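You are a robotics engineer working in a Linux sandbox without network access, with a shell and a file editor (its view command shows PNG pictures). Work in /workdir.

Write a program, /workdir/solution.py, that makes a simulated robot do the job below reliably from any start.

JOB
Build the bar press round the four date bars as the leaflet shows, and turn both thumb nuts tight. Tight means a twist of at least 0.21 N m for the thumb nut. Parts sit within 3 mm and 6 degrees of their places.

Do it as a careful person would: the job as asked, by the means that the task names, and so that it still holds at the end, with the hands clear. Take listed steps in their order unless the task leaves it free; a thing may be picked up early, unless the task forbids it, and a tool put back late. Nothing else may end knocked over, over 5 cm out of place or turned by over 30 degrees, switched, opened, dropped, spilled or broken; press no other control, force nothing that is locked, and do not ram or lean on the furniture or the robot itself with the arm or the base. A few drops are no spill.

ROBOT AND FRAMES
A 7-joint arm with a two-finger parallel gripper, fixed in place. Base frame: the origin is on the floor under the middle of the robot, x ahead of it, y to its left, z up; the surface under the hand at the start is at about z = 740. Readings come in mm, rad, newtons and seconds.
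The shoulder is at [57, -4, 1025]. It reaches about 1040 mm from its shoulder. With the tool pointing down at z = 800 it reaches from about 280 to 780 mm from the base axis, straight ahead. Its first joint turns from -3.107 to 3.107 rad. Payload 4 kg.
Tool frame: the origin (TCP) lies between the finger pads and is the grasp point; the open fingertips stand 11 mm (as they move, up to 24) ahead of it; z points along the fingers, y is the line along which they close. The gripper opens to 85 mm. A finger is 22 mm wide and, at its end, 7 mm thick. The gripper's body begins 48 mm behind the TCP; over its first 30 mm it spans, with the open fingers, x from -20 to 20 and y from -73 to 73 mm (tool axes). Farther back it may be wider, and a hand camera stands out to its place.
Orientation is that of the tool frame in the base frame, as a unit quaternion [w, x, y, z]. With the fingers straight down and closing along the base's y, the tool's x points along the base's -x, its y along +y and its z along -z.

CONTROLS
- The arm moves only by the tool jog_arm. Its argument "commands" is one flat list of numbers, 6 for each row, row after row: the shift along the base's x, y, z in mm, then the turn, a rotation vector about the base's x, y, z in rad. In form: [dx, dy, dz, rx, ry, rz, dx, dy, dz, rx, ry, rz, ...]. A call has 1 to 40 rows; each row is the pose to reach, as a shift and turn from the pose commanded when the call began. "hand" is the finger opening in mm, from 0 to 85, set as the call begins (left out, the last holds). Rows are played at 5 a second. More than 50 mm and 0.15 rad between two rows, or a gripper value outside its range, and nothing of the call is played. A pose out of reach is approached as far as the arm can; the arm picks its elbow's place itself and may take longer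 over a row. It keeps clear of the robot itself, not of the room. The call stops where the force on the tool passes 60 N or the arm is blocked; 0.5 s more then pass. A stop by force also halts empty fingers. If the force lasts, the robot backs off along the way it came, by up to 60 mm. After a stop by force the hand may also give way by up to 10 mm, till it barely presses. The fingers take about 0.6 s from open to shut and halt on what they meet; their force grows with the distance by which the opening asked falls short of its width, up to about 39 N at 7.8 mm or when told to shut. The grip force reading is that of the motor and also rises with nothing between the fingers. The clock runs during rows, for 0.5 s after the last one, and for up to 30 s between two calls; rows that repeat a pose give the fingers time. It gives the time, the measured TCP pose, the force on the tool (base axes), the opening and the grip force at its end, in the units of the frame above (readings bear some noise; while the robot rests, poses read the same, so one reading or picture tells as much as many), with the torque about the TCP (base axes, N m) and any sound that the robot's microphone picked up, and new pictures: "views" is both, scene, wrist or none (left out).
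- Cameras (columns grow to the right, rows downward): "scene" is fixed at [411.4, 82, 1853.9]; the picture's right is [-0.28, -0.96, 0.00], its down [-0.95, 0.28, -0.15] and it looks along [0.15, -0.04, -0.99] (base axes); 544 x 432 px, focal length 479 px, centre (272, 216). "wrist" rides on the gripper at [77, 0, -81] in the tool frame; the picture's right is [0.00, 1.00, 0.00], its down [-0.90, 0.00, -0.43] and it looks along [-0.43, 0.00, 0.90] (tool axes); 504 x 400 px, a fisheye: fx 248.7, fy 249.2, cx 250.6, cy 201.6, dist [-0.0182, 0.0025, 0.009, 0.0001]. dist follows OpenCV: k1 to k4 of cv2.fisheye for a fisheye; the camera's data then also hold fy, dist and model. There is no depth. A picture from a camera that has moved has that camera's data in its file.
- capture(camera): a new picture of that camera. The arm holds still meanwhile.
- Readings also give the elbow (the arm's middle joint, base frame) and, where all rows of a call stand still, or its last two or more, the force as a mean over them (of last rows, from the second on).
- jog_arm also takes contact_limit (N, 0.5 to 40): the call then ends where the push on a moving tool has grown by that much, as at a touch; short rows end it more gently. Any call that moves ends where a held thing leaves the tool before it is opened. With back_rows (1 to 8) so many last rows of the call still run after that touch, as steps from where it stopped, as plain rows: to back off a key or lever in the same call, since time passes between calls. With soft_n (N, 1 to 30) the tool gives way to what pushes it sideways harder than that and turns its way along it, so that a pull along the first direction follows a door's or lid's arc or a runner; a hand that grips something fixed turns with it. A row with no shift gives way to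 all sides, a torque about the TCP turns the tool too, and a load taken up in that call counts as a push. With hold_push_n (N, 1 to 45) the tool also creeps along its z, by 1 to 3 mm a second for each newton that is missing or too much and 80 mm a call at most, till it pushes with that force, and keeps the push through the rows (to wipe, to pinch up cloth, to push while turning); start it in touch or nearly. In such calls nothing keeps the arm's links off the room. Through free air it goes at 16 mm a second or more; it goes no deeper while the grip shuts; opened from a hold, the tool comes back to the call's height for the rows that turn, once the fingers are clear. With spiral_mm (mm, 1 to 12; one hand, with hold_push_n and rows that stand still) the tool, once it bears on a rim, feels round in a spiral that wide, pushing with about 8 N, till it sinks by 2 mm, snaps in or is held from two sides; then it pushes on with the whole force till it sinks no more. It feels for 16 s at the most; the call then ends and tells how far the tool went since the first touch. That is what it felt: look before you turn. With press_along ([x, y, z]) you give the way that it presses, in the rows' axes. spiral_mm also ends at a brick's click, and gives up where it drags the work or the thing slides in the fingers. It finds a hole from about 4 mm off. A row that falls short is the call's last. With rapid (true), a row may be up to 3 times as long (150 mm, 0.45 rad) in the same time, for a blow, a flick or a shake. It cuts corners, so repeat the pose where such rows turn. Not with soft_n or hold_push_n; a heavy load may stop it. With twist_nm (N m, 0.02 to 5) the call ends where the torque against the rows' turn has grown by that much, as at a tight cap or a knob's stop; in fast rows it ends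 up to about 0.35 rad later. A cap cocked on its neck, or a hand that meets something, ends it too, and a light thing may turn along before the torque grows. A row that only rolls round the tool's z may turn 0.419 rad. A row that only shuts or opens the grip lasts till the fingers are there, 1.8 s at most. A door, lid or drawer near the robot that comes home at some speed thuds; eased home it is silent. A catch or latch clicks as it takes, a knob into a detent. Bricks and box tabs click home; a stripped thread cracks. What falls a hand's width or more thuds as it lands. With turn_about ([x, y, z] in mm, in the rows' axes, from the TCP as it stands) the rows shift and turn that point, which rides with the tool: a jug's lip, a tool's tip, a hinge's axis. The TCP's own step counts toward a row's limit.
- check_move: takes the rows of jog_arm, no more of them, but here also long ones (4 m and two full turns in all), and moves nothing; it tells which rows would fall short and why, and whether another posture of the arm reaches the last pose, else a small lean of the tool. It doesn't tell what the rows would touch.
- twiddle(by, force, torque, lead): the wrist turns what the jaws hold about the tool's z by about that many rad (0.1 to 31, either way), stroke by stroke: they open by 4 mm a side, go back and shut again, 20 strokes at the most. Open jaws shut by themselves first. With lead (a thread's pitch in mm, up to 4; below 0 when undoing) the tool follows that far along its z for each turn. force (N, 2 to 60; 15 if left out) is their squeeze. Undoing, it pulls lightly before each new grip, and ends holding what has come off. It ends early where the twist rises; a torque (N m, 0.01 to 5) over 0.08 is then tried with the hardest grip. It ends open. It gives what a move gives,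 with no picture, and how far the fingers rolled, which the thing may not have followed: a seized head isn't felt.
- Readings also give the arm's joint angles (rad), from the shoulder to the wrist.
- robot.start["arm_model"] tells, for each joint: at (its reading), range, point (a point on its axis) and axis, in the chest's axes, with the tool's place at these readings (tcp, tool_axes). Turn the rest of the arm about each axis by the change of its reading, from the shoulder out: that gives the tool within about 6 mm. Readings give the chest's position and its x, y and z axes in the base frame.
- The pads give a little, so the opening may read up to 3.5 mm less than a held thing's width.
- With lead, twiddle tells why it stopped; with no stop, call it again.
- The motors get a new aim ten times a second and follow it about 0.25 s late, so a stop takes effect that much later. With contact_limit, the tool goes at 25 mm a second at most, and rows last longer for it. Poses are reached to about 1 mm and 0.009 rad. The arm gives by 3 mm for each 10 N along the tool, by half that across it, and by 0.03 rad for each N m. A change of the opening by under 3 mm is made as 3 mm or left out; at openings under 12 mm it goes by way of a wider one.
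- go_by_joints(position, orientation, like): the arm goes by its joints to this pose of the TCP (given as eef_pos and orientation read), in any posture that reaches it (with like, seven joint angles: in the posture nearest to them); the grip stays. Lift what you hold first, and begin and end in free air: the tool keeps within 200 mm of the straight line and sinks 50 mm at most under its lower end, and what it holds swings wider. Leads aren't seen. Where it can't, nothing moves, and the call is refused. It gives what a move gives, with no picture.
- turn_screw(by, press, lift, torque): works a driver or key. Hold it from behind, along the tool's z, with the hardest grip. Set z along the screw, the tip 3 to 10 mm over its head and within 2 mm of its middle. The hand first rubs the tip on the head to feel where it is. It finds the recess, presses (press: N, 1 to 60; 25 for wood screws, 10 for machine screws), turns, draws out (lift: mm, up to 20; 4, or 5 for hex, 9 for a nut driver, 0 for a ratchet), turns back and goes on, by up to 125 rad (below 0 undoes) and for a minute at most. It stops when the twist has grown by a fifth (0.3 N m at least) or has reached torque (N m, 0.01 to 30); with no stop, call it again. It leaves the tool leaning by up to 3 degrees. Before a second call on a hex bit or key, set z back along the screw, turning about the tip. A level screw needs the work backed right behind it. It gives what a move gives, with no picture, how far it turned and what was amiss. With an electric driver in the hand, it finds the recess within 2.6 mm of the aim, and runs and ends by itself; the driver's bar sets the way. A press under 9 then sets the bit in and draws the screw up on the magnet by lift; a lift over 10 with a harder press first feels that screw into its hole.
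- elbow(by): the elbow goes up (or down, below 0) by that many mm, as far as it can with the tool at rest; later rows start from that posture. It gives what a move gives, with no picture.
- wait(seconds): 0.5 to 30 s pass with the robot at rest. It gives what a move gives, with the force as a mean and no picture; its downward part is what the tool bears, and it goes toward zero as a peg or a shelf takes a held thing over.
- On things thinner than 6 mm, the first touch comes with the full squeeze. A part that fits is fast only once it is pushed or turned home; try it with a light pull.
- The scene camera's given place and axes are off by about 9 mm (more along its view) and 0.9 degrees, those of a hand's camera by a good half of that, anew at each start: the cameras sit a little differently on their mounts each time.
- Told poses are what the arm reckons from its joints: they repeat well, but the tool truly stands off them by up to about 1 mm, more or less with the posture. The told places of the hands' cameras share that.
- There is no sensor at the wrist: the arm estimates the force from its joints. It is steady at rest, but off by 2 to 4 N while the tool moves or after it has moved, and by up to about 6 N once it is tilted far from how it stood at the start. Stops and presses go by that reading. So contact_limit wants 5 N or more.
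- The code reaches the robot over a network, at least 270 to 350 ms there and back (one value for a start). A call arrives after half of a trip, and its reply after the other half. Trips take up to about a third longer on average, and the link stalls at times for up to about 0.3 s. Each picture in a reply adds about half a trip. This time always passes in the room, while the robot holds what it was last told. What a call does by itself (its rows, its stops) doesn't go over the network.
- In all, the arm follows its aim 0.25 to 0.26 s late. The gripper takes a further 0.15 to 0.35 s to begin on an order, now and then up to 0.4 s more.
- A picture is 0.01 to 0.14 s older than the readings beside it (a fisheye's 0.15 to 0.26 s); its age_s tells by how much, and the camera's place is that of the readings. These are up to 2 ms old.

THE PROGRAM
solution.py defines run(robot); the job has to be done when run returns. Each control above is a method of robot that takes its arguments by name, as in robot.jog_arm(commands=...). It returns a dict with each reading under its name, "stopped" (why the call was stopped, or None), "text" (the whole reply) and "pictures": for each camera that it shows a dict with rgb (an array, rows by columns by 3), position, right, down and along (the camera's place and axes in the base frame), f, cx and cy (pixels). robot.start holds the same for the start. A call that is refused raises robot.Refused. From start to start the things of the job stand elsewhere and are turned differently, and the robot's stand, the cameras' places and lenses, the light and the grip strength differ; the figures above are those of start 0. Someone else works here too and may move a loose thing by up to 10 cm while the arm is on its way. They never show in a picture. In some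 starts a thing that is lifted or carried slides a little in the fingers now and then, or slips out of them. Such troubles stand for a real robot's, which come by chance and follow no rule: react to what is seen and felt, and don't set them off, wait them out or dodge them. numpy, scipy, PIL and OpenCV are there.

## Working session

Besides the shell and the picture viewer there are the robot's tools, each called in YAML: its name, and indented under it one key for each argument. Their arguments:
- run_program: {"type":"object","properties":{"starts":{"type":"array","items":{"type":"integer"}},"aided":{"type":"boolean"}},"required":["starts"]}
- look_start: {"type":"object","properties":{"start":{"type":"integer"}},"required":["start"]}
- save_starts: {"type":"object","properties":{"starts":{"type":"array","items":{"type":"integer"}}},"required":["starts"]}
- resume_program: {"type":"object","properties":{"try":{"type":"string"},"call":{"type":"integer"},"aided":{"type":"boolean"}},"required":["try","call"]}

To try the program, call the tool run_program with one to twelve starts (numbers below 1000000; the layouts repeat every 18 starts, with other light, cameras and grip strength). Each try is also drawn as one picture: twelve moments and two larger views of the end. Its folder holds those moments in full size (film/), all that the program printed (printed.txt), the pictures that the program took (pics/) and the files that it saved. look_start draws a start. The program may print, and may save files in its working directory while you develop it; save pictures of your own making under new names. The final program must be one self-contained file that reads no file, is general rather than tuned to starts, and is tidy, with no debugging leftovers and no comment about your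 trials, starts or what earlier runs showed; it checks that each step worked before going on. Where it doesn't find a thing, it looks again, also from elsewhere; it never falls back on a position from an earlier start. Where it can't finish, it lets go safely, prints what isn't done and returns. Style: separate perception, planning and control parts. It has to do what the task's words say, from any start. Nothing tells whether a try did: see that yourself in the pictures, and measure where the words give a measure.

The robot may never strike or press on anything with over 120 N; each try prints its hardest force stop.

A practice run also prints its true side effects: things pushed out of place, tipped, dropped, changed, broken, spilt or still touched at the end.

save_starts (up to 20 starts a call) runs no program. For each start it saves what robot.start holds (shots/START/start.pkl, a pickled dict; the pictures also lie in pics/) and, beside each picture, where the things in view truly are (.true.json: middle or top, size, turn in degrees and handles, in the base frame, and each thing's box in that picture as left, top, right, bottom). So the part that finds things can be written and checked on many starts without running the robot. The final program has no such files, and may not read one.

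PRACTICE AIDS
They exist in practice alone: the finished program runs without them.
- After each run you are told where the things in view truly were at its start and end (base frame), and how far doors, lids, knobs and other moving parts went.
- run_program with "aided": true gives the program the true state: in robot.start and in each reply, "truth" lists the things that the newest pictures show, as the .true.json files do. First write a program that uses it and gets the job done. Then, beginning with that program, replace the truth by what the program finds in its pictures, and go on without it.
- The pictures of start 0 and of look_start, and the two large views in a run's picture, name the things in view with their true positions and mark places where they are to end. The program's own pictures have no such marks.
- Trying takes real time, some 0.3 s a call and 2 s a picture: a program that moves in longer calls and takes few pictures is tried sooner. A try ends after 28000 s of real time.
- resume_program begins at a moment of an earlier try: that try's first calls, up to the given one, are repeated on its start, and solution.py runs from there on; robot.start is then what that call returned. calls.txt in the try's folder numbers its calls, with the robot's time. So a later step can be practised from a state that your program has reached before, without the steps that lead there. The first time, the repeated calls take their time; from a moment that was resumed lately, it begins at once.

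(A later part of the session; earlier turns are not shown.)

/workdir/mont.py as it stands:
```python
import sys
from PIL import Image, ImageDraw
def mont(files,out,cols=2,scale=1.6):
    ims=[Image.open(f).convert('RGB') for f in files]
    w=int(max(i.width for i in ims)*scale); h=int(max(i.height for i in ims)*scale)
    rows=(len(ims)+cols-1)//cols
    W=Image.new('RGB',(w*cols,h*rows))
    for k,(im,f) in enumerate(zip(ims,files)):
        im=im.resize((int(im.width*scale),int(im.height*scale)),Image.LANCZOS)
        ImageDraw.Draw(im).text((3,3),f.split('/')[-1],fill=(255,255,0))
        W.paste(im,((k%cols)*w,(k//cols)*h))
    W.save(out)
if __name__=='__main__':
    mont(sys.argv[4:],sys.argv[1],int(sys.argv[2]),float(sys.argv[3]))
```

run_program:
  starts: [4,5,6]
  aided: true

```text
start 4: the program ran to its end; ended at 82 s after 39 calls; force stops 0; side effects: none; picture: runs/004_start4/film.png
truly, at the start (base frame, mm): press base middle [530.0, 0.0, 791.0], turned 10.0 degrees; grooved wall middle [641.0, 320.0, 762.0], turned -90.0 degrees; grooved wall middle [688.0, 320.0, 762.0], turned 90.0 degrees; parting plate middle [558.0, 408.0, 764.0], turned -90.0 degrees; parting plate middle [558.0, 364.0, 764.0], turned -90.0 degrees; parting plate middle [558.0, 320.0, 764.0], turned -90.0 degrees; parting plate middle [558.0, 276.0, 764.0], turned -90.0 degrees; parting plate middle [558.0, 232.0, 764.0], turned -90.0 degrees; date bar middle [456.0, 420.0, 758.0], turned -31.0 degrees; pressing block middle [448.0, -183.0, 765.0], turned -90.0 degrees; date bar middle [445.0, 348.0, 758.0], turned -90.0 degrees; pressing block middle [448.0, -241.0, 765.0], turned -90.0 degrees; date bar middle [445.0, 292.0, 758.0], turned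 -90.0 degrees; pressing block middle [448.0, -299.0, 765.0], turned -90.0 degrees; date bar middle [445.0, 236.0, 758.0], turned -90.0 degrees; pressing block middle [448.0, -357.0, 765.0], turned -90.0 degrees
truly, at the end (base frame, mm): press base middle [530.0, 0.0, 791.0], turned 10.0 degrees; grooved wall middle [641.0, 320.0, 762.0], turned -90.0 degrees; grooved wall middle [688.0, 320.0, 762.0], turned 90.0 degrees; parting plate middle [558.0, 408.0, 764.0], turned -90.0 degrees; parting plate middle [558.0, 364.0, 764.0], turned -90.0 degrees; parting plate middle [558.0, 320.0, 764.0], turned -90.0 degrees; parting plate middle [558.0, 276.0, 764.0], turned -90.0 degrees; parting plate middle [558.0, 232.0, 764.0], turned -90.0 degrees; date bar middle [456.0, 420.0, 758.0], turned -31.0 degrees; pressing block middle [448.0, -183.0, 765.0], turned -90.0 degrees; date bar middle [445.0, 348.0, 758.0], turned -90.0 degrees; pressing block middle [448.0, -241.0, 765.0], turned -90.0 degrees; date bar middle [445.0, 292.0, 758.0], turned -90.0 degrees; pressing block middle [448.0, -299.0, 765.0], turned -90.0 degrees; date bar middle [445.0, 236.0, 758.0], turned -90.0 degrees; pressing block middle [448.0, -357.0, 765.0], turned -90.0 degrees
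6, 0.6] [-1.2, 0.8, 1.5] 60.0
go [4.998e+02 1.000e-01 9.002e+02] err [0. 0. 0.] [0. 0. 0.] None [0.67, 0.649, 1.054, 1.778, -0.63, 1.096, 0.6] [-1.3, 0.8, 1.5] 40.0
go [4.998e+02 1.000e-01 9.002e+02] err [0. 0. 0.] [0. 0. 0.] None [0.67, 0.649, 1.054, 1.778, -0.63, 1.096, 0.6] [-1.2, 0.8, 1.6] 25.3
go [4.998e+02 1.000e-01 9.002e+02] err [0. 0. 0.] [0. 0. 0.] None [0.67, 0.649, 1.054, 1.778, -0.63, 1.096, 0.6] [-1.1, 0.8, 1.6] 12.0
go [4.998e+02 1.000e-01 9.002e+02] err [0. 0. 0.] [0. 0. 0.] None [0.67, 0.649, 1.054, 1.778, -0.63, 1.096, 0.6] [-1.3, 0.8, 1.4] 0.0
go [4.998e+02 1.000e-01 9.002e+02] err [0. 0. 0.] [0. 0. 0.] None [0.67, 0.649, 1.054, 1.778, -0.63, 1.096, 0.6] [-1.2, 0.8, 1.5] 85.1
time_s: 66.9
eef_pos: [499.8, 0.1, 900.2]
orientation: [0.001, 1.0, -0.001, -0.001]
force: [-1.2, 0.8, 1.5]
mean force: [-1.21, 0.79, 1.47]
torque: [-0.23, -0.03, 0.11]
finger_gap: 85.1
finger_force: 0.1
joint angles: [0.67, 0.649, 1.054, 1.778, -0.63, 1.096, 0.6]
elbow: [268.0, 153.8, 1357.0]
joints allow a turn about the tool's z of: [4.189, -4.014]
chest position: [0.0, 0.0, 1024.5]
chest axes: [[1.0, 0.0, 0.0], [0.0, 1.0, 0.0], [0.0, 0.0, 1.0]]
go [500.   0. 900.] err [-0.2  0.1  0.2] [-2.  2. -2.] None [0.67, 0.649, 1.054, 1.778, -0.63, 1.096, 0.6] [-1.2, 0.7, 1.5] 85.1
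go [500.   0. 900.] err [0.3 0.3 0. ] [ 6. -4. -2.] None [0.665, 0.646, 1.049, 1.782, -0.635, 1.093, 0.609] [-0.7, 0.9, 1.2] 85.1
go [500.   0. 900.] err [-0.2 -0.4  0. ] [-2.  2. -2.] None [0.668, 0.649, 1.052, 1.778, -0.63, 1.096, 0.602] [-0.7, 1.0, -0.5] 85.1
go [500.   0. 900.] err [ 0.5  0.5 -0.1] [-2.  2.  6.] None [0.667, 0.649, 1.049, 1.777, -0.628, 1.096, 0.607] [-1.2, 1.0, -0.2] 85.1
go [500.   0. 900.] err [-0.2 -0.2  0.2] [-2. -0. -2.] None [0.668, 0.648, 1.052, 1.778, -0.628, 1.096, 0.602] [-0.3, 0.7, 0.1] 85.1
go [500.   0. 900.] err [-0.2 -0.2  0.2] [-2.  2. -2.] None [0.668, 0.649, 1.052, 1.778, -0.628, 1.096, 0.602] [-0.3, 0.7, 0.1] 85.1
go [500.3   0.  900. ] err [ 0.1  0.4 -0.9] [ 6.  -6.   4.5] None [0.661, 0.644, 1.045, 1.784, -0.635, 1.089, 0.616] [0.7, 0.3, 0.2] 85.1
go [500.6   0.  900. ] err [ 0.  -0.8  0. ] [-2. -0.  1.] None [0.663, 0.648, 1.047, 1.775, -0.627, 1.096, 0.609] [-0.1, -0.1, 0.6] 85.1
go [500.9   0.  900. ] err [-0.1  0.9  0.6] [-2.  -0.  -2.5] None [0.667, 0.648, 1.047, 1.775, -0.627, 1.096, 0.604] [-0.6, -0.1, -0.2] 85.1
go [501.2   0.  900. ] err [ 0.4 -0.7 -0.1] [2. 6. 0.] None [0.656, 0.651, 1.042, 1.768, -0.627, 1.103, 0.613] [-0.2, -0.3, -0.4] 85.1

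start 5: the program ran to its end; ended at 78 s after 39 calls; force stops 0; side effects: none; picture: runs/004_start5/film.png
truly, at the start (base frame, mm): press base middle [574.0, 21.0, 791.0], turned 172.0 degrees; grooved wall middle [691.0, 320.0, 762.0], turned -90.0 degrees; grooved wall middle [735.0, 280.0, 762.0], turned -92.0 degrees; parting plate middle [608.0, 408.0, 764.0], turned -90.0 degrees; parting plate middle [608.0, 364.0, 764.0], turned -90.0 degrees; parting plate middle [608.0, 320.0, 764.0], turned -90.0 degrees; parting plate middle [608.0, 276.0, 764.0], turned -90.0 degrees; parting plate middle [608.0, 232.0, 764.0], turned -90.0 degrees; date bar middle [495.0, 404.0, 758.0], turned -90.0 degrees; pressing block middle [503.0, -187.0, 765.0], turned -91.0 degrees; date bar middle [495.0, 348.0, 758.0], turned -90.0 degrees; pressing block middle [484.0, -248.0, 765.0], turned 70.0 degrees; date bar middle [475.0, 302.0, 758.0], turned 87.0 degrees; pressing block middle [501.0, -303.0, 765.0], turned -91.0 degrees; date bar middle [495.0, 236.0, 758.0], turned -90.0 degrees; pressing block middle [538.0, -380.0, 765.0], turned -34.0 degrees
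truly, at the end (base frame, mm): press base middle [574.0, 21.0, 791.0], turned 172.0 degrees; grooved wall middle [691.0, 320.0, 762.0], turned -90.0 degrees; grooved wall middle [735.0, 280.0, 762.0], turned -92.0 degrees; parting plate middle [608.0, 408.0, 764.0], turned -90.0 degrees; parting plate middle [608.0, 364.0, 764.0], turned -90.0 degrees; parting plate middle [608.0, 320.0, 764.0], turned -90.0 degrees; parting plate middle [608.0, 276.0, 764.0], turned -90.0 degrees; parting plate middle [608.0, 232.0, 764.0], turned -90.0 degrees; date bar middle [495.0, 404.0, 758.0], turned -90.0 degrees; pressing block middle [503.0, -187.0, 765.0], turned -91.0 degrees; date bar middle [495.0, 348.0, 758.0], turned -90.0 degrees; pressing block middle [484.0, -248.0, 765.0], turned 70.0 degrees; date bar middle [475.0, 302.0, 758.0], turned 87.0 degrees; pressing block middle [501.0, -303.0, 765.0], turned -91.0 degrees; date bar middle [495.0, 236.0, 758.0], turned -90.0 degrees; pressing block middle [538.0, -380.0, 765.0], turned -34.0 degrees
, 1.246, -0.702] [1.1, 0.6, -0.1] 59.9
go [543.5  20.4 900.4] err [0.  0.1 0. ] [0. 0. 0.] None [-0.571, 0.852, -1.131, 1.571, 0.799, 1.246, -0.702] [1.0, 0.6, 0.0] 40.0
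go [543.5  20.5 900.4] err [ 0.  -0.1  0. ] [0. 0. 0.] None [-0.571, 0.852, -1.131, 1.571, 0.799, 1.246, -0.702] [1.1, 0.6, 0.0] 25.2
go [543.5  20.4 900.4] err [0. 0. 0.] [0. 0. 0.] None [-0.571, 0.852, -1.131, 1.571, 0.799, 1.246, -0.702] [1.0, 0.7, 0.0] 12.0
go [543.5  20.4 900.4] err [0.  0.1 0. ] [0. 0. 0.] None [-0.571, 0.852, -1.131, 1.571, 0.799, 1.246, -0.702] [1.2, 0.6, -0.1] 0.0
go [543.5  20.5 900.4] err [0. 0. 0.] [0. 0. 0.] None [-0.571, 0.852, -1.131, 1.571, 0.799, 1.246, -0.702] [1.0, 0.8, -0.1] 85.1
time_s: 64.2
eef_pos: [543.5, 20.5, 900.4]
orientation: [-0.001, 1.0, -0.001, -0.002]
force: [1.0, 0.8, -0.1]
mean force: [1.08, 0.67, -0.03]
torque: [0.02, 0.02, -0.03]
finger_gap: 85.1
finger_force: 0.1
joint angles: [-0.571, 0.852, -1.131, 1.571, 0.799, 1.246, -0.702]
elbow: [319.0, -177.0, 1306.2]
joints allow a turn about the tool's z of: [3.84, -4.014]
chest position: [0.0, -0.1, 1024.8]
chest axes: [[1.0, 0.0, 0.0], [0.0, 1.0, 0.0], [0.0, 0.0, 1.0]]
go [544.  21. 900.] err [ 0.1  0.7 -0.8] [-8. -6. -2.] None [-0.562, 0.848, -1.126, 1.578, 0.808, 1.237, -0.712] [1.7, 2.0, 0.6] 85.1
go [544.  21. 900.] err [ 0.2 -0.4  0.2] [ 2.  4. -2.] None [-0.569, 0.853, -1.129, 1.567, 0.799, 1.246, -0.7] [0.6, 1.5, 1.1] 85.1
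go [544.  21. 900.] err [ 0.2 -0.4  0.2] [ 2.  4. -2.] None [-0.569, 0.853, -1.129, 1.567, 0.799, 1.246, -0.7] [0.7, 1.5, 1.1] 85.1
go [544.  21. 900.] err [-0.1 -0.1 -0.2] [ 2. -6.  8.] None [-0.572, 0.848, -1.133, 1.58, 0.805, 1.234, -0.698] [1.3, 0.3, 0.1] 85.1
go [544.  21. 900.] err [-0.1  0.  -0.3] [ 2. -4. -2.] None [-0.571, 0.846, -1.129, 1.58, 0.803, 1.234, -0.707] [1.2, 0.5, -0.3] 85.1
go [544.  21. 900.] err [-0.1  0.  -0.3] [ 2.  4. -2.] None [-0.567, 0.852, -1.127, 1.569, 0.798, 1.244, -0.702] [1.1, 0.7, 1.0] 85.1
go [544.3  21.  900. ] err [0.5 0.5 0.1] [-6.   4.  -5.5] None [-0.559, 0.85, -1.122, 1.566, 0.801, 1.25, -0.705] [1.9, 0.7, 1.2] 85.1
go [544.6  21.  900. ] err [-1.1  0.3  0.3] [ 2. -6.  5.] None [-0.572, 0.846, -1.131, 1.58, 0.803, 1.234, -0.693] [0.9, 0.0, 0.5] 85.1
go [544.9  21.  900. ] err [ 0.9 -0.5  0.1] [2.  2.  1.5] None [-0.565, 0.855, -1.127, 1.562, 0.799, 1.248, -0.682] [0.4, 0.3, -0.1] 85.1
go [545.2  21.  900. ] err [-0.3  0.7  0.4] [ 2.  2. -2.] None [-0.565, 0.853, -1.127, 1.566, 0.799, 1.246, -0.686] [1.1, -0.2, -0.1] 85.1

start 6: the program ran to its end; ended at 83 s after 39 calls; force stops 0; side effects: none; picture: runs/004_start6/film.png
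truly, at the start (base frame, mm): press base middle [523.0, 38.0, 791.0], turned 154.0 degrees; grooved wall middle [641.0, 320.0, 762.0], turned -90.0 degrees; grooved wall middle [688.0, 320.0, 762.0], turned 90.0 degrees; parting plate middle [558.0, 408.0, 764.0], turned -90.0 degrees; parting plate middle [558.0, 364.0, 764.0], turned -90.0 degrees; parting plate middle [558.0, 320.0, 764.0], turned -90.0 degrees; parting plate middle [558.0, 276.0, 764.0], turned -90.0 degrees; parting plate middle [558.0, 232.0, 764.0], turned -90.0 degrees; date bar middle [506.0, 463.0, 750.0], turned -89.0 degrees; pressing block middle [439.0, -187.0, 765.0], turned -85.0 degrees; date bar middle [463.0, 384.0, 758.0], turned -25.0 degrees; pressing block middle [541.0, -242.0, 765.0], turned -4.0 degrees; date bar middle [445.0, 292.0, 758.0], turned -90.0 degrees; pressing block middle [402.0, -294.0, 765.0], turned -82.0 degrees; date bar middle [445.0, 236.0, 758.0], turned -90.0 degrees; pressing block middle [449.0, -409.0, 763.0], turned -66.0 degrees
truly, at the end (base frame, mm): press base middle [523.0, 38.0, 791.0], turned 154.0 degrees; grooved wall middle [641.0, 320.0, 762.0], turned -90.0 degrees; grooved wall middle [688.0, 320.0, 762.0], turned 90.0 degrees; parting plate middle [558.0, 408.0, 764.0], turned -90.0 degrees; parting plate middle [558.0, 364.0, 764.0], turned -90.0 degrees; parting plate middle [558.0, 320.0, 764.0], turned -90.0 degrees; parting plate middle [558.0, 276.0, 764.0], turned -90.0 degrees; parting plate middle [558.0, 232.0, 764.0], turned -90.0 degrees; date bar middle [506.0, 463.0, 750.0], turned -89.0 degrees; pressing block middle [439.0, -187.0, 765.0], turned -85.0 degrees; date bar middle [463.0, 384.0, 758.0], turned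 -25.0 degrees; pressing block middle [541.0, -242.0, 765.0], turned -4.0 degrees; date bar middle [445.0, 292.0, 758.0], turned -90.0 degrees; pressing block middle [402.0, -294.0, 765.0], turned -82.0 degrees; date bar middle [445.0, 236.0, 758.0], turned -90.0 degrees; pressing block middle [449.0, -409.0, 763.0], turned -66.0 degrees
, 1.745, 0.67, 1.096, -0.703] [0.0, 1.8, -0.2] 60.0
go [492.9  38.2 899.8] err [0. 0. 0.] [0. 0. 0.] None [-0.557, 0.702, -1.035, 1.745, 0.67, 1.096, -0.703] [-0.1, 1.9, 0.0] 39.9
go [492.9  38.2 899.8] err [0. 0. 0.] [0. 0. 0.] None [-0.557, 0.702, -1.035, 1.745, 0.67, 1.096, -0.703] [0.0, 1.9, -0.1] 25.1
go [492.9  38.2 899.8] err [0.1 0.  0. ] [0. 0. 0.] None [-0.557, 0.702, -1.035, 1.745, 0.67, 1.096, -0.703] [0.0, 1.8, 0.0] 12.2
go [493.   38.2 899.8] err [0. 0. 0.] [0. 0. 0.] None [-0.557, 0.702, -1.035, 1.745, 0.67, 1.096, -0.703] [-0.1, 1.9, -0.1] 0.0
go [493.   38.2 899.8] err [0. 0. 0.] [0. 0. 0.] None [-0.557, 0.702, -1.035, 1.745, 0.67, 1.096, -0.703] [-0.1, 2.0, 0.0] 85.1
time_s: 68.1
eef_pos: [493.0, 38.2, 899.8]
orientation: [-0.002, 1.0, -0.002, -0.002]
force: [-0.1, 2.0, 0.0]
mean force: [-0.03, 1.91, -0.04]
torque: [-0.23, -0.12, 0.05]
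finger_gap: 85.1
finger_force: 0.1
joint angles: [-0.557, 0.702, -1.035, 1.745, 0.67, 1.096, -0.703]
elbow: [282.9, -149.1, 1350.3]
joints allow a turn about the tool's z of: [4.014, -4.189]
chest position: [0.2, 0.1, 1025.1]
chest axes: [[1.0, 0.0, 0.0], [0.0, 1.0, 0.0], [0.0, 0.0, 1.0]]
go [493.  38. 900.] err [-0.7  0.   0.7] [-4. -2. -4.] None [-0.555, 0.695, -1.033, 1.751, 0.674, 1.093, -0.709] [-0.3, 2.0, -0.1] 85.1
go [493.  38. 900.] err [ 0.9 -0.3 -0.5] [-4. -2.  6.] None [-0.553, 0.7, -1.031, 1.747, 0.677, 1.094, -0.702] [0.0, 2.1, 0.1] 85.1
go [493.  38. 900.] err [-0.5 -0.4 -0.6] [ 4.  4. -4.] None [-0.559, 0.702, -1.033, 1.747, 0.668, 1.094, -0.702] [0.4, 1.3, -0.2] 85.1
go [493.  38. 900.] err [0.3 0.4 0.6] [-4. -2.  6.] None [-0.552, 0.696, -1.031, 1.747, 0.674, 1.094, -0.702] [0.9, 2.2, -0.7] 85.1
go [493.  38. 900.] err [-0.6  0.  -0.3] [ 8. -4. -4.] None [-0.565, 0.698, -1.035, 1.754, 0.667, 1.082, -0.702] [0.3, 1.6, -0.4] 85.1
go [493.  38. 900.] err [ 0.4 -0.3  0. ] [ 4.  4. -4.] None [-0.557, 0.702, -1.031, 1.744, 0.667, 1.096, -0.7] [-0.4, 1.5, -1.4] 85.1
go [493.3  38.  900. ] err [ 0.  -0.2  0.1] [-4.  -2.   2.5] None [-0.552, 0.696, -1.03, 1.749, 0.674, 1.093, -0.7] [0.2, 0.9, -0.1] 85.1
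go [493.6  38.  900. ] err [-0.3 -0.2  0. ] [-4. -2. -1.] None [-0.552, 0.698, -1.03, 1.749, 0.674, 1.093, -0.7] [0.3, 0.8, -0.2] 85.1
go [493.9  38.  900. ] err [0.2 0.6 0.1] [4.  4.  3.5] None [-0.555, 0.705, -1.033, 1.74, 0.668, 1.098, -0.684] [1.4, 1.3, -0.1] 85.1
go [494.2  38.  900. ] err [-0.1  0.6  0.2] [-4. -2.  0.] None [-0.55, 0.7, -1.03, 1.745, 0.675, 1.094, -0.693] [0.8, 1.3, 0.0] 85.1
```

```bash
cd /workdir; ls runs/004_start4 ; cut -c1-700 runs/004_start4/printed.txt | head -24; cat runs/004_start4/pics/010_wrist.json; ls runs/004_start4/pics | grep png | tr '\n' ' '; grep -n -i -E "short|reach" runs/003_start0/printed.txt | cut -c1-300
```

```text
calls.txt
film
film.png
log.pkl
pics
printed.txt
solution.py
go [ 390.1 -243.6 1000. ] err [ 0.2  0.1 -0.2] [0. 0. 0.] None [-0.279, 0.298, 0.475, 1.684, -0.145, 1.194, -2.351] [-2.1, 0.5, -0.2] 85.1
{'stopped': None, 'text': 'would fall short: row 1 (row 1: joint 4 at its end (1 is at the shoulder); short by 296.0 mm and 0.0 rad; no clear posture reaches the last pose from here)', 'would fall short': 'row 1 (row 1: joint 4 at its end (1 is at the shoulder); short by 296.0 mm and 0.0 rad; no clear posture reaches the last pose from here)', 'truth': [{'name': 'press base', 'centre': [530.0, 0.0, 791.0], 'size': [250.0, 125.0, 102.0], 'yaw': 10.0, 'tilt': 0, 'foot_top_z': [740.0, 842.0]}, {'name': 'grooved wall', 'centre': [641.0, 320.0, 762.0], 'size': [190.0, 16.0, 28.0], 'yaw': -90.0, 'tilt': 0, 'foot_top_z': [748.0, 776.0]}, {'name': 'grooved wall', 'centre': [688.0, 320.0, 762.0], 'si
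{'stopped': None, 'text': 'every row is in reach', 'every row is in reach': '', 'truth': [{'name': 'press base', 'centre': [530.0, 0.0, 791.0], 'size': [250.0, 125.0, 102.0], 'yaw': 10.0, 'tilt': 0, 'foot_top_z': [740.0, 842.0]}, {'name': 'grooved wall', 'centre': [641.0, 320.0, 762.0], 'size': [190.0, 16.0, 28.0], 'yaw': -90.0, 'tilt': 0, 'foot_top_z': [748.0, 776.0]}, {'name': 'grooved wall', 'centre': [688.0, 320.0, 762.0], 'size': [190.0, 16.0, 28.0], 'yaw': 90.0, 'tilt': 0, 'foot_top_z': [748.0, 776.0]}, {'name': 'parting plate', 'centre': [558.0, 408.0, 764.0], 'size': [4.0, 88.0, 32.0], 'yaw': -90.0, 'tilt': 0, 'foot_top_z': [748.0, 780.0]}, {'name': 'parting plate', 'centre': [558.0,
{'stopped': None, 'text': 'would fall short: row 1, 2 (row 1: joint 6, 7 at its end (1 is at the shoulder); short by 2.0 mm and 1.257 rad; another posture of the arm reaches the last pose)', 'would fall short': 'row 1, 2 (row 1: joint 6, 7 at its end (1 is at the shoulder); short by 2.0 mm and 1.257 rad; another posture of the arm reaches the last pose)', 'truth': [{'name': 'press base', 'centre': [530.0, 0.0, 791.0], 'size': [250.0, 125.0, 102.0], 'yaw': 10.0, 'tilt': 0, 'foot_top_z': [740.0, 842.0]}, {'name': 'grooved wall', 'centre': [641.0, 320.0, 762.0], 'size': [190.0, 16.0, 28.0], 'yaw': -90.0, 'tilt': 0, 'foot_top_z': [748.0, 776.0]}, {'name': 'grooved wall', 'centre': [688.0, 320.0,
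go [500.   0. 930.] err [-0.2  0.2  0.9] [-3.4 -2.9  1.4] None [0.822, 0.892, 1.546, 1.738, -0.901, 1.443, -3.061] [-0.1, -1.8, -0.1] 85.1
go [500.   0. 930.] err [ 0.  -0.5 -0.3] [3.1 7.4 1.4] None [0.812, 0.894, 1.539, 1.733, -0.901, 1.45, -3.061] [-0.5, -0.5, -0.2] 85.1
go [500.   0. 930.] err [-0.1 -0.9 -0.7] [  1.4  -1.4 491.3] None [0.703, 1.381, 2.105, 1.738, -1.262, 2.051, -3.061] [0.1, -1.0, -0.1] 85.1
go [500.   0. 930.] err [-1.1 -1.3 -0.6] [ 8.000e-01 -2.000e+00  1.274e+03] None [0.705, 1.379, 2.105, 1.742, -1.26, 2.047, -3.058] [0.7, -1.2, 0.1] 85.1
go [500.   0. 930.] err [-1.9 -1.6 -0.6] [  -2.4   -0.  2052.2] None [0.705, 1.379, 2.105, 1.745, -1.258, 2.047, -3.063] [0.4, -0.9, 0.6] 85.1
go [500.   0. 930.] err [-2.6 -2.5 -0.5] [  -5.9   -6.8 2830.4] None [0.703, 1.375, 2.105, 1.751, -1.26, 2.047, -3.063] [0.0, -1.4, 0.5] 85.1
go [500.   0. 930.] err [-0.1 -0.1 -0.7] [5.7 2.8 1.4] None [0.808, 0.845, 1.478, 1.738, -0.86, 1.396, -0.742] [-1.1, -0.7, -0.2] 85.1
go [500.   0. 930.] err [-0.6  0.5 -0.4] [-4.5  0.3 -4. ] None [0.826, 0.967, 1.632, 1.738, -0.962, 1.522, -1.442] [-0.3, 0.5, 0.1] 85.1
go [500.   0. 890.] err [ 0.2 -0.7  0.9] [-4.5  0.3  6.8] None [0.808, 1.023, 1.583, 1.794, -1.028, 1.464, -1.389] [0.5, -0.2, 0.8] 85.1
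go [500.   0. 890.] err [ 0.6  0.5 -0.5] [-0.   2.8 -0. ] None [0.792, 0.913, 1.442, 1.792, -0.935, 1.339, -0.693] [-1.3, -0.3, 0.9] 85.1
go [500.   0. 890.] err [-0.4 -0.2  0.4] [ 2.3  5.5 -3.1] None [0.752, 0.796, 1.281, 1.792, -0.819, 1.215, -0.012] [-0.3, -1.3, 0.8] 85.1
go [500.   0. 890.] err [ 0.1  0.3 -0.3] [-2. -0. -0.] None [0.684, 0.688, 1.091, 1.794, -0.684, 1.096, 0.651] [0.0, 0.9, 0.1] 85.1
go [500.   0. 890.] err [-0.7 -0.2 -0.3] [ 4.5 -0.3  0.5] None [0.579, 0.604, 0.89, 1.792, -0.552, 1.016, 1.312] [-0.8, 0.7, -0.2] 85.1
go [500.   0. 890.] err [0.7 0.1 0.3] [-0.   2.8 -1.4] None [0.454, 0.546, 0.675, 1.78, -0.407, 0.962, 1.957] [0.8, 0.9, -0.2] 85.1
go [500.   0. 890.] err [-0.2  0.5  0. ] [ 0.   0.  -0.5] None [0.316, 0.506, 0.459, 1.78, -0.274, 0.92, 2.618] [-0.5, 1.5, -1.1] 85.1
go [500.   0. 900.] err [ 0.3 -0.8 -0.2] [-1.6 -7.2 -0.1] None [0.023, 0.572, 0.473, 1.745, -0.714, 1.176, 2.361] [0.2, -0.8, -0.9] 85.1
go [500.   0. 900.] err [-0.3  0.5  0.6] [ 3.3  5.5 -1.2] None [0.838, 0.674, 0.873, 1.744, -0.08, 0.969, 1.543] [-2.2, -0.1, 0.8] 85.1
go [500.   0. 900.] err [ 0.  -0.6 -0.7] [-2.  -1.2 -0.4] None [0.703, 0.368, 0.904, 2.225, -0.99, 0.396, 0.977] [-1.1, -0.3, 2.0] 85.1
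go [500.   0. 900.] err [-0.2  0.1  0. ] [-2.  2. -2.] None [0.67, 0.649, 1.054, 1.778, -0.63, 1.098, 0.6] [-1.3, 0.7, 1.5] 85.1
go [4.998e+02 1.000e-01 9.000e+02] err [0.  0.  0.2] [0. 0. 0.] None [0.67, 0.649, 1.054, 1.778, -0.63, 1.096, 0.6] [-1.2, 0.8, 1.5] 60.0
{"position": [461.3, 66.4, 1010.4], "right": [0.8859, 0.4639, 0.0008], "down": [0.4185, -0.7998, 0.4305], "along": [0.2003, -0.381, -0.9026], "f": 248.7, "cx": 250.6, "cy": 201.6, "fy": 249.2, "dist": [-0.0182, 0.0025, 0.009, 0.0001], "model": "fisheye", "age_s": 0.219}000_scene.png 000_wrist.png 007_wrist.png 008_wrist.png 009_wrist.png 010_wrist.png 012_wrist.png 013_wrist.png 015_wrist.png 016_wrist.png 017_wrist.png 019_wrist.png 020_wrist.png 022_wrist.png 023_wrist.png 025_wrist.png 026_wrist.png 028_wrist.png 029_wrist.png 031_wrist.png 032_wrist.png 034_wrist.png 035_wrist.png 037_wrist.png 038_wrist.png 040_wrist.png 
```

```bash
cd /workdir; P=runs/004_start4/pics; python3 mont.py tmp/a.png 3 1.25 $P/016_wrist.png $P/019_wrist.png $P/022_wrist.png $P/026_wrist.png $P/028_wrist.png $P/029_wrist.png $P/034_wrist.png $P/037_wrist.png $P/038_wrist.png; python3 -c "
import pickle,numpy as np
from scipy.spatial.transform import Rotation as Rot
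for i in range(18):
    s=pickle.load(open(f'shots/{i}/start.pkl','rb')); q=s['orientation']; R=Rot.from_quat([q[1],q[2],q[3],q[0]]).as_matrix(); w=s['pictures']['wrist']
    print(i,np.round(R.T@(w['position']-s['eef_pos']),2),np.round(R.T@w['along'],4),np.round(R.T@w['right'],4),w['f'],w['fy'],w['cx'],w['cy'],w['dist'],w['rgb'].shape)
"
```

```text
0 [ 77.7   -0.74 -81.3 ] [-4.312e-01  3.000e-04  9.022e-01] [-1.1e-03  1.0e+00 -8.0e-04] 248.7 249.2 250.6 201.6 [-0.0182  0.0025  0.009   0.0001] (400, 504, 3)
1 [ 77.4   1.  -81.4] [-0.4305 -0.0012  0.9027] [2.0e-04 1.0e+00 1.5e-03] 248.7 249.2 250.6 201.6 [-0.0182  0.0025  0.009   0.0001] (400, 504, 3)
2 [ 76.94   0.9  -81.45] [-4.293e-01 -8.000e-04  9.032e-01] [-6.e-04  1.e+00  6.e-04] 248.7 249.2 250.6 201.6 [-0.0182  0.0025  0.009   0.0001] (400, 504, 3)
3 [ 76.8  -1.  -81.5] [-4.308e-01  4.000e-04  9.025e-01] [ 1.e-04  1.e+00 -4.e-04] 248.7 249.2 250.6 201.6 [-0.0182  0.0025  0.009   0.0001] (400, 504, 3)
4 [ 78.1  -0.4 -81.5] [-0.4299  0.001   0.9029] [ 1.7e-03  1.0e+00 -3.0e-04] 248.7 249.2 250.6 201.6 [-0.0182  0.0025  0.009   0.0001] (400, 504, 3)
5 [ 76.7  -0.7 -81.5] [-0.4302 -0.0021  0.9028] [-4.0e-04  1.0e+00  2.1e-03] 248.7 249.2 250.6 201.6 [-0.0182  0.0025  0.009   0.0001] (400, 504, 3)
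6 [ 76.1    0.11 -81.2 ] [-4.310e-01 -7.000e-04  9.024e-01] [-1.1e-03  1.0e+00  2.0e-04] 248.7 249.2 250.6 201.6 [-0.0182  0.0025  0.009   0.0001] (400, 504, 3)
7 [ 78.1  -0.1 -81.3] [-0.431   0.      0.9023] [3.e-04 1.e+00 1.e-04] 248.7 249.2 250.6 201.6 [-0.0182  0.0025  0.009   0.0001] (400, 504, 3)
8 [ 76.84  -0.8  -81.25] [-4.279e-01 -5.000e-04  9.039e-01] [4.e-04 1.e+00 8.e-04] 248.7 249.2 250.6 201.6 [-0.0182  0.0025  0.009   0.0001] (400, 504, 3)
9 [ 76.2   -0.44 -81.4 ] [-0.4306 -0.0014  0.9025] [-6.0e-04  1.0e+00  1.3e-03] 248.7 249.2 250.6 201.6 [-0.0182  0.0025  0.009   0.0001] (400, 504, 3)
10 [ 75.94  -0.59 -81.45] [-4.297e-01  6.000e-04  9.030e-01] [ 1.4e-03  1.0e+00 -1.0e-04] 248.7 249.2 250.6 201.6 [-0.0182  0.0025  0.009   0.0001] (400, 504, 3)
11 [ 77.7  -0.2 -81.3] [-0.4308 -0.0013  0.9025] [-7.e-04  1.e+00  1.e-03] 248.7 249.2 250.6 201.6 [-0.0182  0.0025  0.009   0.0001] (400, 504, 3)
12 [ 77.8   -0.69 -81.4 ] [-0.4299  0.0012  0.9029] [ 9.e-04  1.e+00 -7.e-04] 248.7 249.2 250.6 201.6 [-0.0182  0.0025  0.009   0.0001] (400, 504, 3)
13 [ 76.2    0.36 -81.4 ] [-0.4292 -0.0011  0.9032] [2.0e-04 1.0e+00 1.3e-03] 248.7 249.2 250.6 201.6 [-0.0182  0.0025  0.009   0.0001] (400, 504, 3)
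14 [ 76.9   0.8 -81.2] [-4.311e-01 -4.000e-04  9.024e-01] [6.e-04 1.e+00 8.e-04] 248.7 249.2 250.6 201.6 [-0.0182  0.0025  0.009   0.0001] (400, 504, 3)
15 [ 81.1   -0.24 -79.  ] [-0.4302 -0.0011  0.9028] [3.0e-04 1.0e+00 1.3e-03] 248.7 249.2 250.6 201.6 [-0.0182  0.0025  0.009   0.0001] (400, 504, 3)
16 [ 77.    -1.25 -81.5 ] [-0.4302 -0.      0.9027] [2.e-04 1.e+00 2.e-04] 248.7 249.2 250.6 201.6 [-0.0182  0.0025  0.009   0.0001] (400, 504, 3)
17 [ 77.06   0.96 -81.24] [-0.4315 -0.0016  0.9021] [3.e-04 1.e+00 2.e-03] 248.7 249.2 250.6 201.6 [-0.0182  0.0025  0.009   0.0001] (400, 504, 3)
```

View /workdir/tmp/a.png

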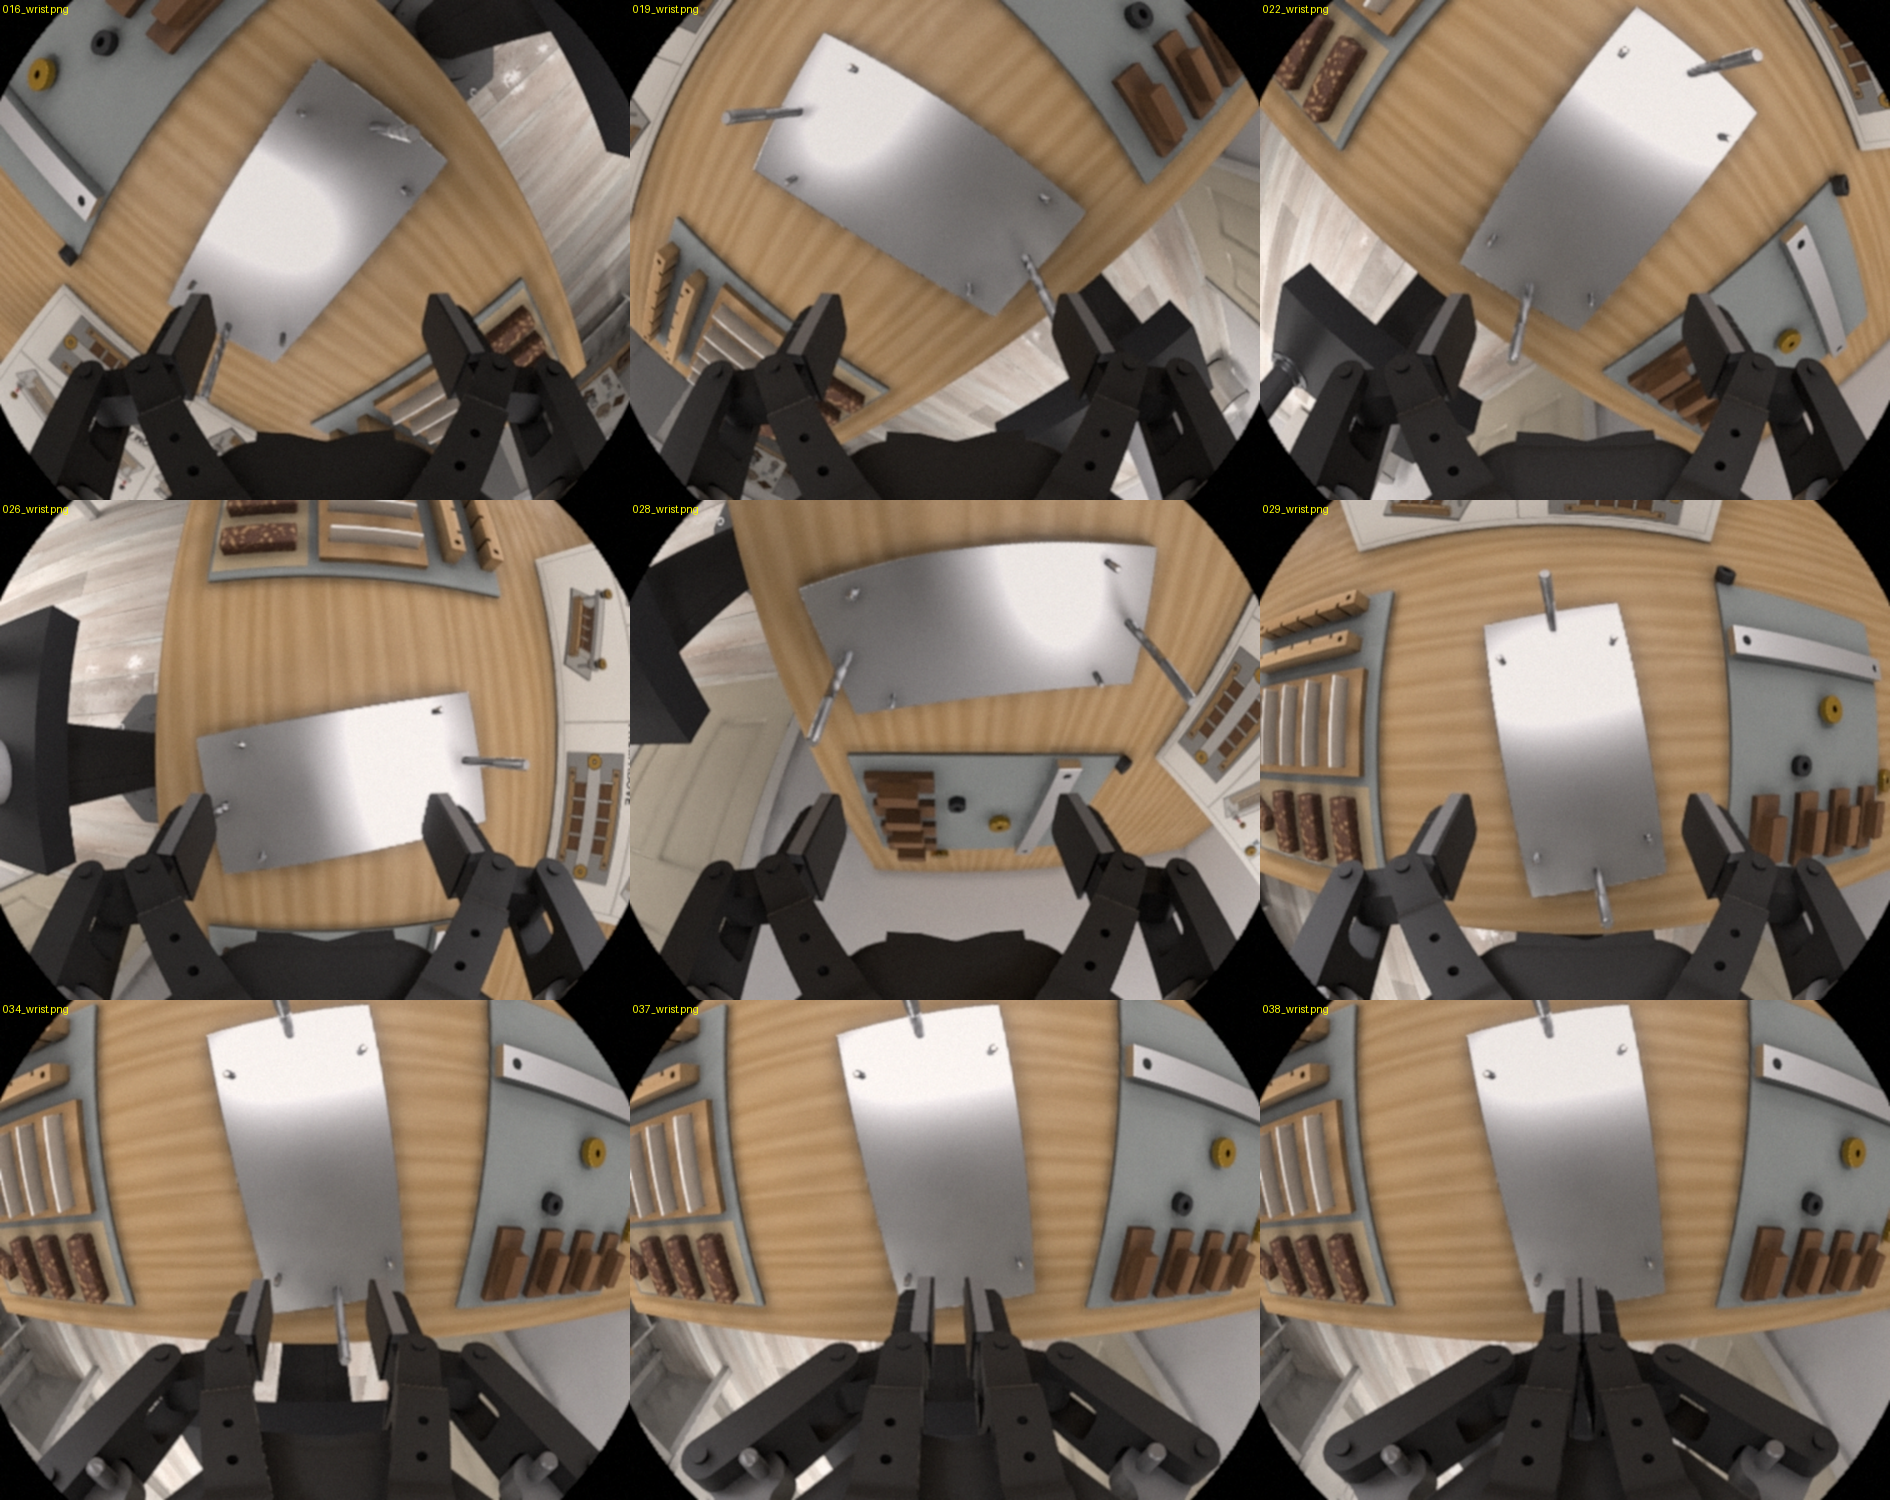

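```bash
mkdir -p /workdir/dev; cd /workdir/dev; cat > dv.py <<'EOF'
"""offline helpers"""
import numpy as np, cv2, pickle, json
from scipy.spatial.transform import Rotation as Rot
from scipy.optimize import least_squares
def T_(R=np.eye(3),p=(0,0,0)):
    T=np.eye(4); T[:3,:3]=R; T[:3,3]=p; return T
def inv(T): return T_(T[:3,:3].T,-T[:3,:3].T@T[:3,3])
def ap(T,P): return np.asarray(P,float)@T[:3,:3].T+T[:3,3]
def rv(v): return cv2.Rodrigues(np.asarray(v,float))[0]
def se3(x): return T_(rv(x[3:6]),x[:3])
def flat(x,y,z,yaw): return T_(rv([0,0,yaw]),(x,y,z))
def qR(q): return Rot.from_quat([q[1],q[2],q[3],q[0]]).as_matrix()
def camT(p):
    R=np.column_stack([p['right'],p['down'],p['along']]); u,_,vt=np.linalg.svd(R); return T_(u@vt,p['position'])
class V:
    def __init__(s,r):
        p=r['pictures']['wrist']; s.p=p; s.rgb=p['rgb']; s.r=r
        s.cam=camT(p); s.tool=T_(qR(r['orientation']),r['eef_pos']); s.gap=r['finger_gap']
        s.lab=cv2.GaussianBlur(cv2.cvtColor(s.rgb.astype(np.float32)/255,cv2.COLOR_RGB2Lab),(0,0),0.6)
    def proj(s,Pc):
        p=s.p; r=np.hypot(Pc[...,0],Pc[...,1])+1e-12; th=np.arctan2(r,Pc[...,2]); k=p['dist']; t2=th*th
        d=th*(1+t2*(k[0]+t2*(k[1]+t2*(k[2]+t2*k[3]))))/r
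        return np.stack([p['f']*d*Pc[...,0]+p['cx'],p['fy']*d*Pc[...,1]+p['cy']],-1)
    def ray(s,uv):
        p=s.p; uv=np.asarray(uv,float); x=(uv[...,0]-p['cx'])/p['f']; y=(uv[...,1]-p['cy'])/p['fy']; d=np.hypot(x,y)+1e-12; th=d.copy(); k=p['dist']
        for _ in range(8):
            t2=th*th; th=d/(1+t2*(k[0]+t2*(k[1]+t2*(k[2]+t2*k[3]))))
        return np.stack([np.sin(th)*x/d,np.sin(th)*y/d,np.cos(th)],-1)
def load(path):
    L=pickle.load(open(path,'rb')); vs=[V(r) for r in L if 'wrist' in r.get('pictures',{})]
    Ms=[inv(v.tool)@v.cam for v in vs]
    M=T_(Rot.from_matrix([m[:3,:3] for m in Ms]).mean().as_matrix(),np.mean([m[:3,3] for m in Ms],0))
    for v in vs: v.tool0=v.tool; v.tool=v.cam@inv(M)
    return vs,M,L
def seg(a,b,step):
    a=np.array(a,float); b=np.array(b,float); L=np.linalg.norm(b-a); n=max(1,int(round(L/step)))
    t=(np.arange(n)+.5)/n; return a+t[:,None]*(b-a), np.tile((b-a)/L,(n,1))
def match(v,Pc,Tc,rad,w=(1,1,1),minstr=1.0):
    uv=v.proj(Pc); t=v.proj(Pc+Tc*.2)-uv; t/=np.linalg.norm(t,axis=1,keepdims=True)+1e-12; n=np.stack([-t[:,1],t[:,0]],1)
    s=np.arange(-rad-1,rad+1.01,.5); prof=0
    for o in (-1.5,0,1.5):
        q=(uv[:,None]+s[None,:,None]*n[:,None]+o*t[:,None]).astype(np.float32)
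        prof=prof+cv2.remap(v.lab,q[...,0],q[...,1],cv2.INTER_LINEAR,borderMode=cv2.BORDER_REPLICATE)/3
    g=np.linalg.norm((prof[:,2:]-prof[:,:-2])*np.array(w),axis=2); s=s[1:-1]
    pk=(g[:,1:-1]>=g[:,:-2])&(g[:,1:-1]>g[:,2:])
    sc=np.where(pk,g[:,1:-1]*np.exp(-.5*(s[1:-1]/(rad*.8))**2),0); i=sc.argmax(1)+1; a=np.arange(len(i))
    l,c,r=g[a,i-1],g[a,i],g[a,i+1]; off=s[i]+.25*(l-r)/np.minimum(l-2*c+r,-1e-6)
    ok=(sc.max(1)>minstr)&(uv[:,0]>4)&(uv[:,0]<499)&(uv[:,1]>4)&(uv[:,1]<395)&(np.hypot(uv[:,0]-250.6,uv[:,1]-201.6)<255)
    return uv+off[:,None]*n,n,ok,c
def show(v,pts=(),scale=3,crop=None,cols=((255,0,255),(0,255,0),(0,255,255),(255,255,0))):
    x0,y0,x1,y1=crop or (0,0,v.rgb.shape[1],v.rgb.shape[0])
    im=cv2.resize(v.rgb[y0:y1,x0:x1],None,fx=scale,fy=scale,interpolation=cv2.INTER_CUBIC)
    for P,c in zip(pts,cols):
        for u in P:
            if np.all(np.abs(u)<1e4): cv2.circle(im,(int(((u[0]-x0+.5)*scale-.5)*16),int(((u[1]-y0+.5)*scale-.5)*16)),14,c,-1,cv2.LINE_AA,4)
    return im
def save(ims,path,cols=2):
    if not isinstance(ims,list): ims=[ims]; cols=1
    h=max(i.shape[0] for i in ims); w=max(i.shape[1] for i in ims); rows=(len(ims)+cols-1)//cols
    W=np.zeros((rows*h,cols*w,3),np.uint8)
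    for k,i in enumerate(ims): W[(k//cols)*h:(k//cols)*h+i.shape[0],(k%cols)*w:(k%cols)*w+i.shape[1]]=i
    cv2.imwrite(path,W[...,::-1])
def calib(vs,M,b,verbose=True,freesize=True):
    x=np.r_[np.zeros(6),b['centre'][0],b['centre'][1],750,np.radians(b['yaw']),1,1]
    c=[(125,62.5,0),(-125,62.5,0),(-125,-62.5,0),(125,-62.5,0)]
    S=[seg(c[i],c[(i+1)%4],4) for i in range(4)]; P=np.vstack([s[0] for s in S]); D=np.vstack([s[1] for s in S])
    def tc(x,v): return inv(v.tool@M@se3(x[:6]))@flat(*x[6:10])
    for rad in (14,10,6,3,2,2):
        ms=[]
        for v in vs:
            T=tc(x,v); m,n,ok,st=match(v,ap(T,P*[x[10],x[11],1]),D@T[:3,:3].T,rad,w=(.1,1,1) if rad>2 else (.3,1,1))
            ok&=v.proj(ap(T,P))[:,1]<225
            ms.append((m[ok],n[ok],P[ok]))
        def res(x,each=False):
            r=[((v.proj(ap(tc(x,v),Q*[x[10],x[11],1]))-m)*n).sum(1) for v,(m,n,Q) in zip(vs,ms)]
            if each: return r
            return np.concatenate(r+[x[:3]/10,x[3:6]/.02,(x[10:]-1)/(.01 if freesize and rad<3 else 1e-5)])
        x=least_squares(res,x,loss='cauchy',f_scale=max(.4,rad/4),x_scale=[1,1,1,.005,.005,.005,1,1,1,.005,.005,.005]).x
    if verbose:
        print('mount d',np.round(x[:3],2),np.round(np.degrees(x[3:6]),2),'abs',np.round((M@se3(x[:6]))[:3,3],2),'base',np.round(x[6:9],2),np.round(np.degrees(x[9]),2),b['centre'],b['yaw'],'size',x[10]*250,x[11]*125)
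        print(' resid',[ (len(r),round(float(np.median(np.abs(r))),2)) for r in res(x,True) if len(r)])
    return M@se3(x[:6]),flat(*x[6:10])
EOF
cat > c1.py <<'EOF'
from dv import *
for s in (4,5,6):
    vs,M,L=load(f'../runs/004_start{s}/log.pkl')
    print(np.round(np.std([(inv(v.tool0)@v.cam)[:3,3] for v in vs],0),2), np.round(M[:3,3],2))
    b=L[0]['truth'][0]
    M2,B=calib(vs[1:19],M,b)
    M2,B=calib(vs[1:19],M,b,freesize=False)
    pickle.dump((M2,B),open(f'cal{s}.pkl','wb'))
EOF
time python3 c1.py
```

```text
[0.72 0.78 0.15] [ 76.73  -0.15 -81.34]
mount d [-2.64  6.98 -2.23] [ 0.36  0.14 -0.02] abs [ 71.39  -2.78 -86.35] base [5.2892e+02 8.0000e-02 7.5029e+02] 10.15 [530.0, 0.0, 791.0] 10.0 size 249.83154586445394 124.28942974897623
 resid [(138, 0.13), (157, 0.25), (157, 0.2), (158, 0.22), (157, 0.25), (183, 0.14), (131, 0.14), (116, 0.15), (149, 0.15), (155, 0.18), (128, 0.26), (143, 0.29), (146, 0.17), (124, 0.25), (92, 0.15), (185, 0.16), (106, 0.12), (138, 0.19)]
mount d [-2.35  5.9  -2.59] [ 0.16  0.08 -0.03] abs [ 72.52  -2.49 -86.21] base [5.2898e+02 6.0000e-02 7.4968e+02] 10.15 [530.0, 0.0, 791.0] 10.0 size 250.0001905041434 124.99990600611002
 resid [(138, 0.17), (157, 0.18), (158, 0.22), (158, 0.26), (158, 0.29), (184, 0.2), (131, 0.24), (116, 0.23), (149, 0.19), (155, 0.25), (129, 0.3), (145, 0.35), (146, 0.19), (123, 0.22), (92, 0.27), (184, 0.18), (106, 0.23), (139, 0.29)]
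[0.58 0.71 0.2 ] [ 76.98   0.11 -81.31]
mount d [ 3.77 -1.11  3.09] [-0.38  0.18  0.91] abs [ 76.66   3.88 -78.05] base [573.88  19.72 751.17] 171.61 [574.0, 21.0, 791.0] 172.0 size 249.39623613407272 124.4658268719482
 resid [(134, 0.23), (141, 0.15), (142, 0.14), (142, 0.17), (143, 0.2), (183, 0.22), (130, 0.15), (113, 0.21), (137, 0.29), (150, 0.28), (122, 0.16), (140, 0.26), (134, 0.15), (118, 0.18), (87, 0.15), (181, 0.18), (102, 0.18), (131, 0.33)]
mount d [ 3.65 -1.6   2.71] [-0.46  0.2   0.92] abs [ 77.26   3.77 -78.18] base [573.95  19.73 750.65] 171.61 [574.0, 21.0, 791.0] 172.0 size 250.00006955724174 124.99996475839139
 resid [(136, 0.22), (141, 0.17), (143, 0.14), (142, 0.18), (143, 0.21), (183, 0.22), (130, 0.14), (113, 0.18), (138, 0.27), (150, 0.29), (122, 0.14), (141, 0.2), (135, 0.16), (118, 0.18), (87, 0.16), (182, 0.21), (102, 0.21), (132, 0.3)]
[0.59 0.64 0.18] [ 76.9   -0.39 -81.38]
mount d [ 1.03  3.24 -1.37] [-0.47 -0.2   0.23] abs [ 74.56   0.64 -84.02] base [524.22  38.07 750.74] 154.52 [523.0, 38.0, 791.0] 154.0 size 250.17229165318315 125.19362598751866
 resid [(146, 0.2), (184, 0.19), (183, 0.29), (182, 0.17), (182, 0.21), (164, 0.14), (127, 0.15), (114, 0.13), (142, 0.12), (165, 0.1), (133, 0.1), (131, 0.18), (144, 0.24), (123, 0.14), (91, 0.19), (178, 0.17), (107, 0.16), (140, 0.16)]
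mount d [ 1.02  3.42 -1.25] [-0.44 -0.2   0.23] abs [ 74.35   0.63 -83.99] base [524.18  38.06 750.92] 154.52 [523.0, 38.0, 791.0] 154.0 size 249.99995989444494 125.00001996261257
 resid [(146, 0.2), (183, 0.2), (183, 0.28), (182, 0.19), (182, 0.22), (163, 0.15), (127, 0.16), (114, 0.15), (141, 0.13), (164, 0.13), (133, 0.11), (131, 0.15), (143, 0.24), (123, 0.16), (91, 0.21), (178, 0.17), (107, 0.15), (140, 0.17)]
real	0m3.971s
user	0m6.844s
sys	0m0.294s
```

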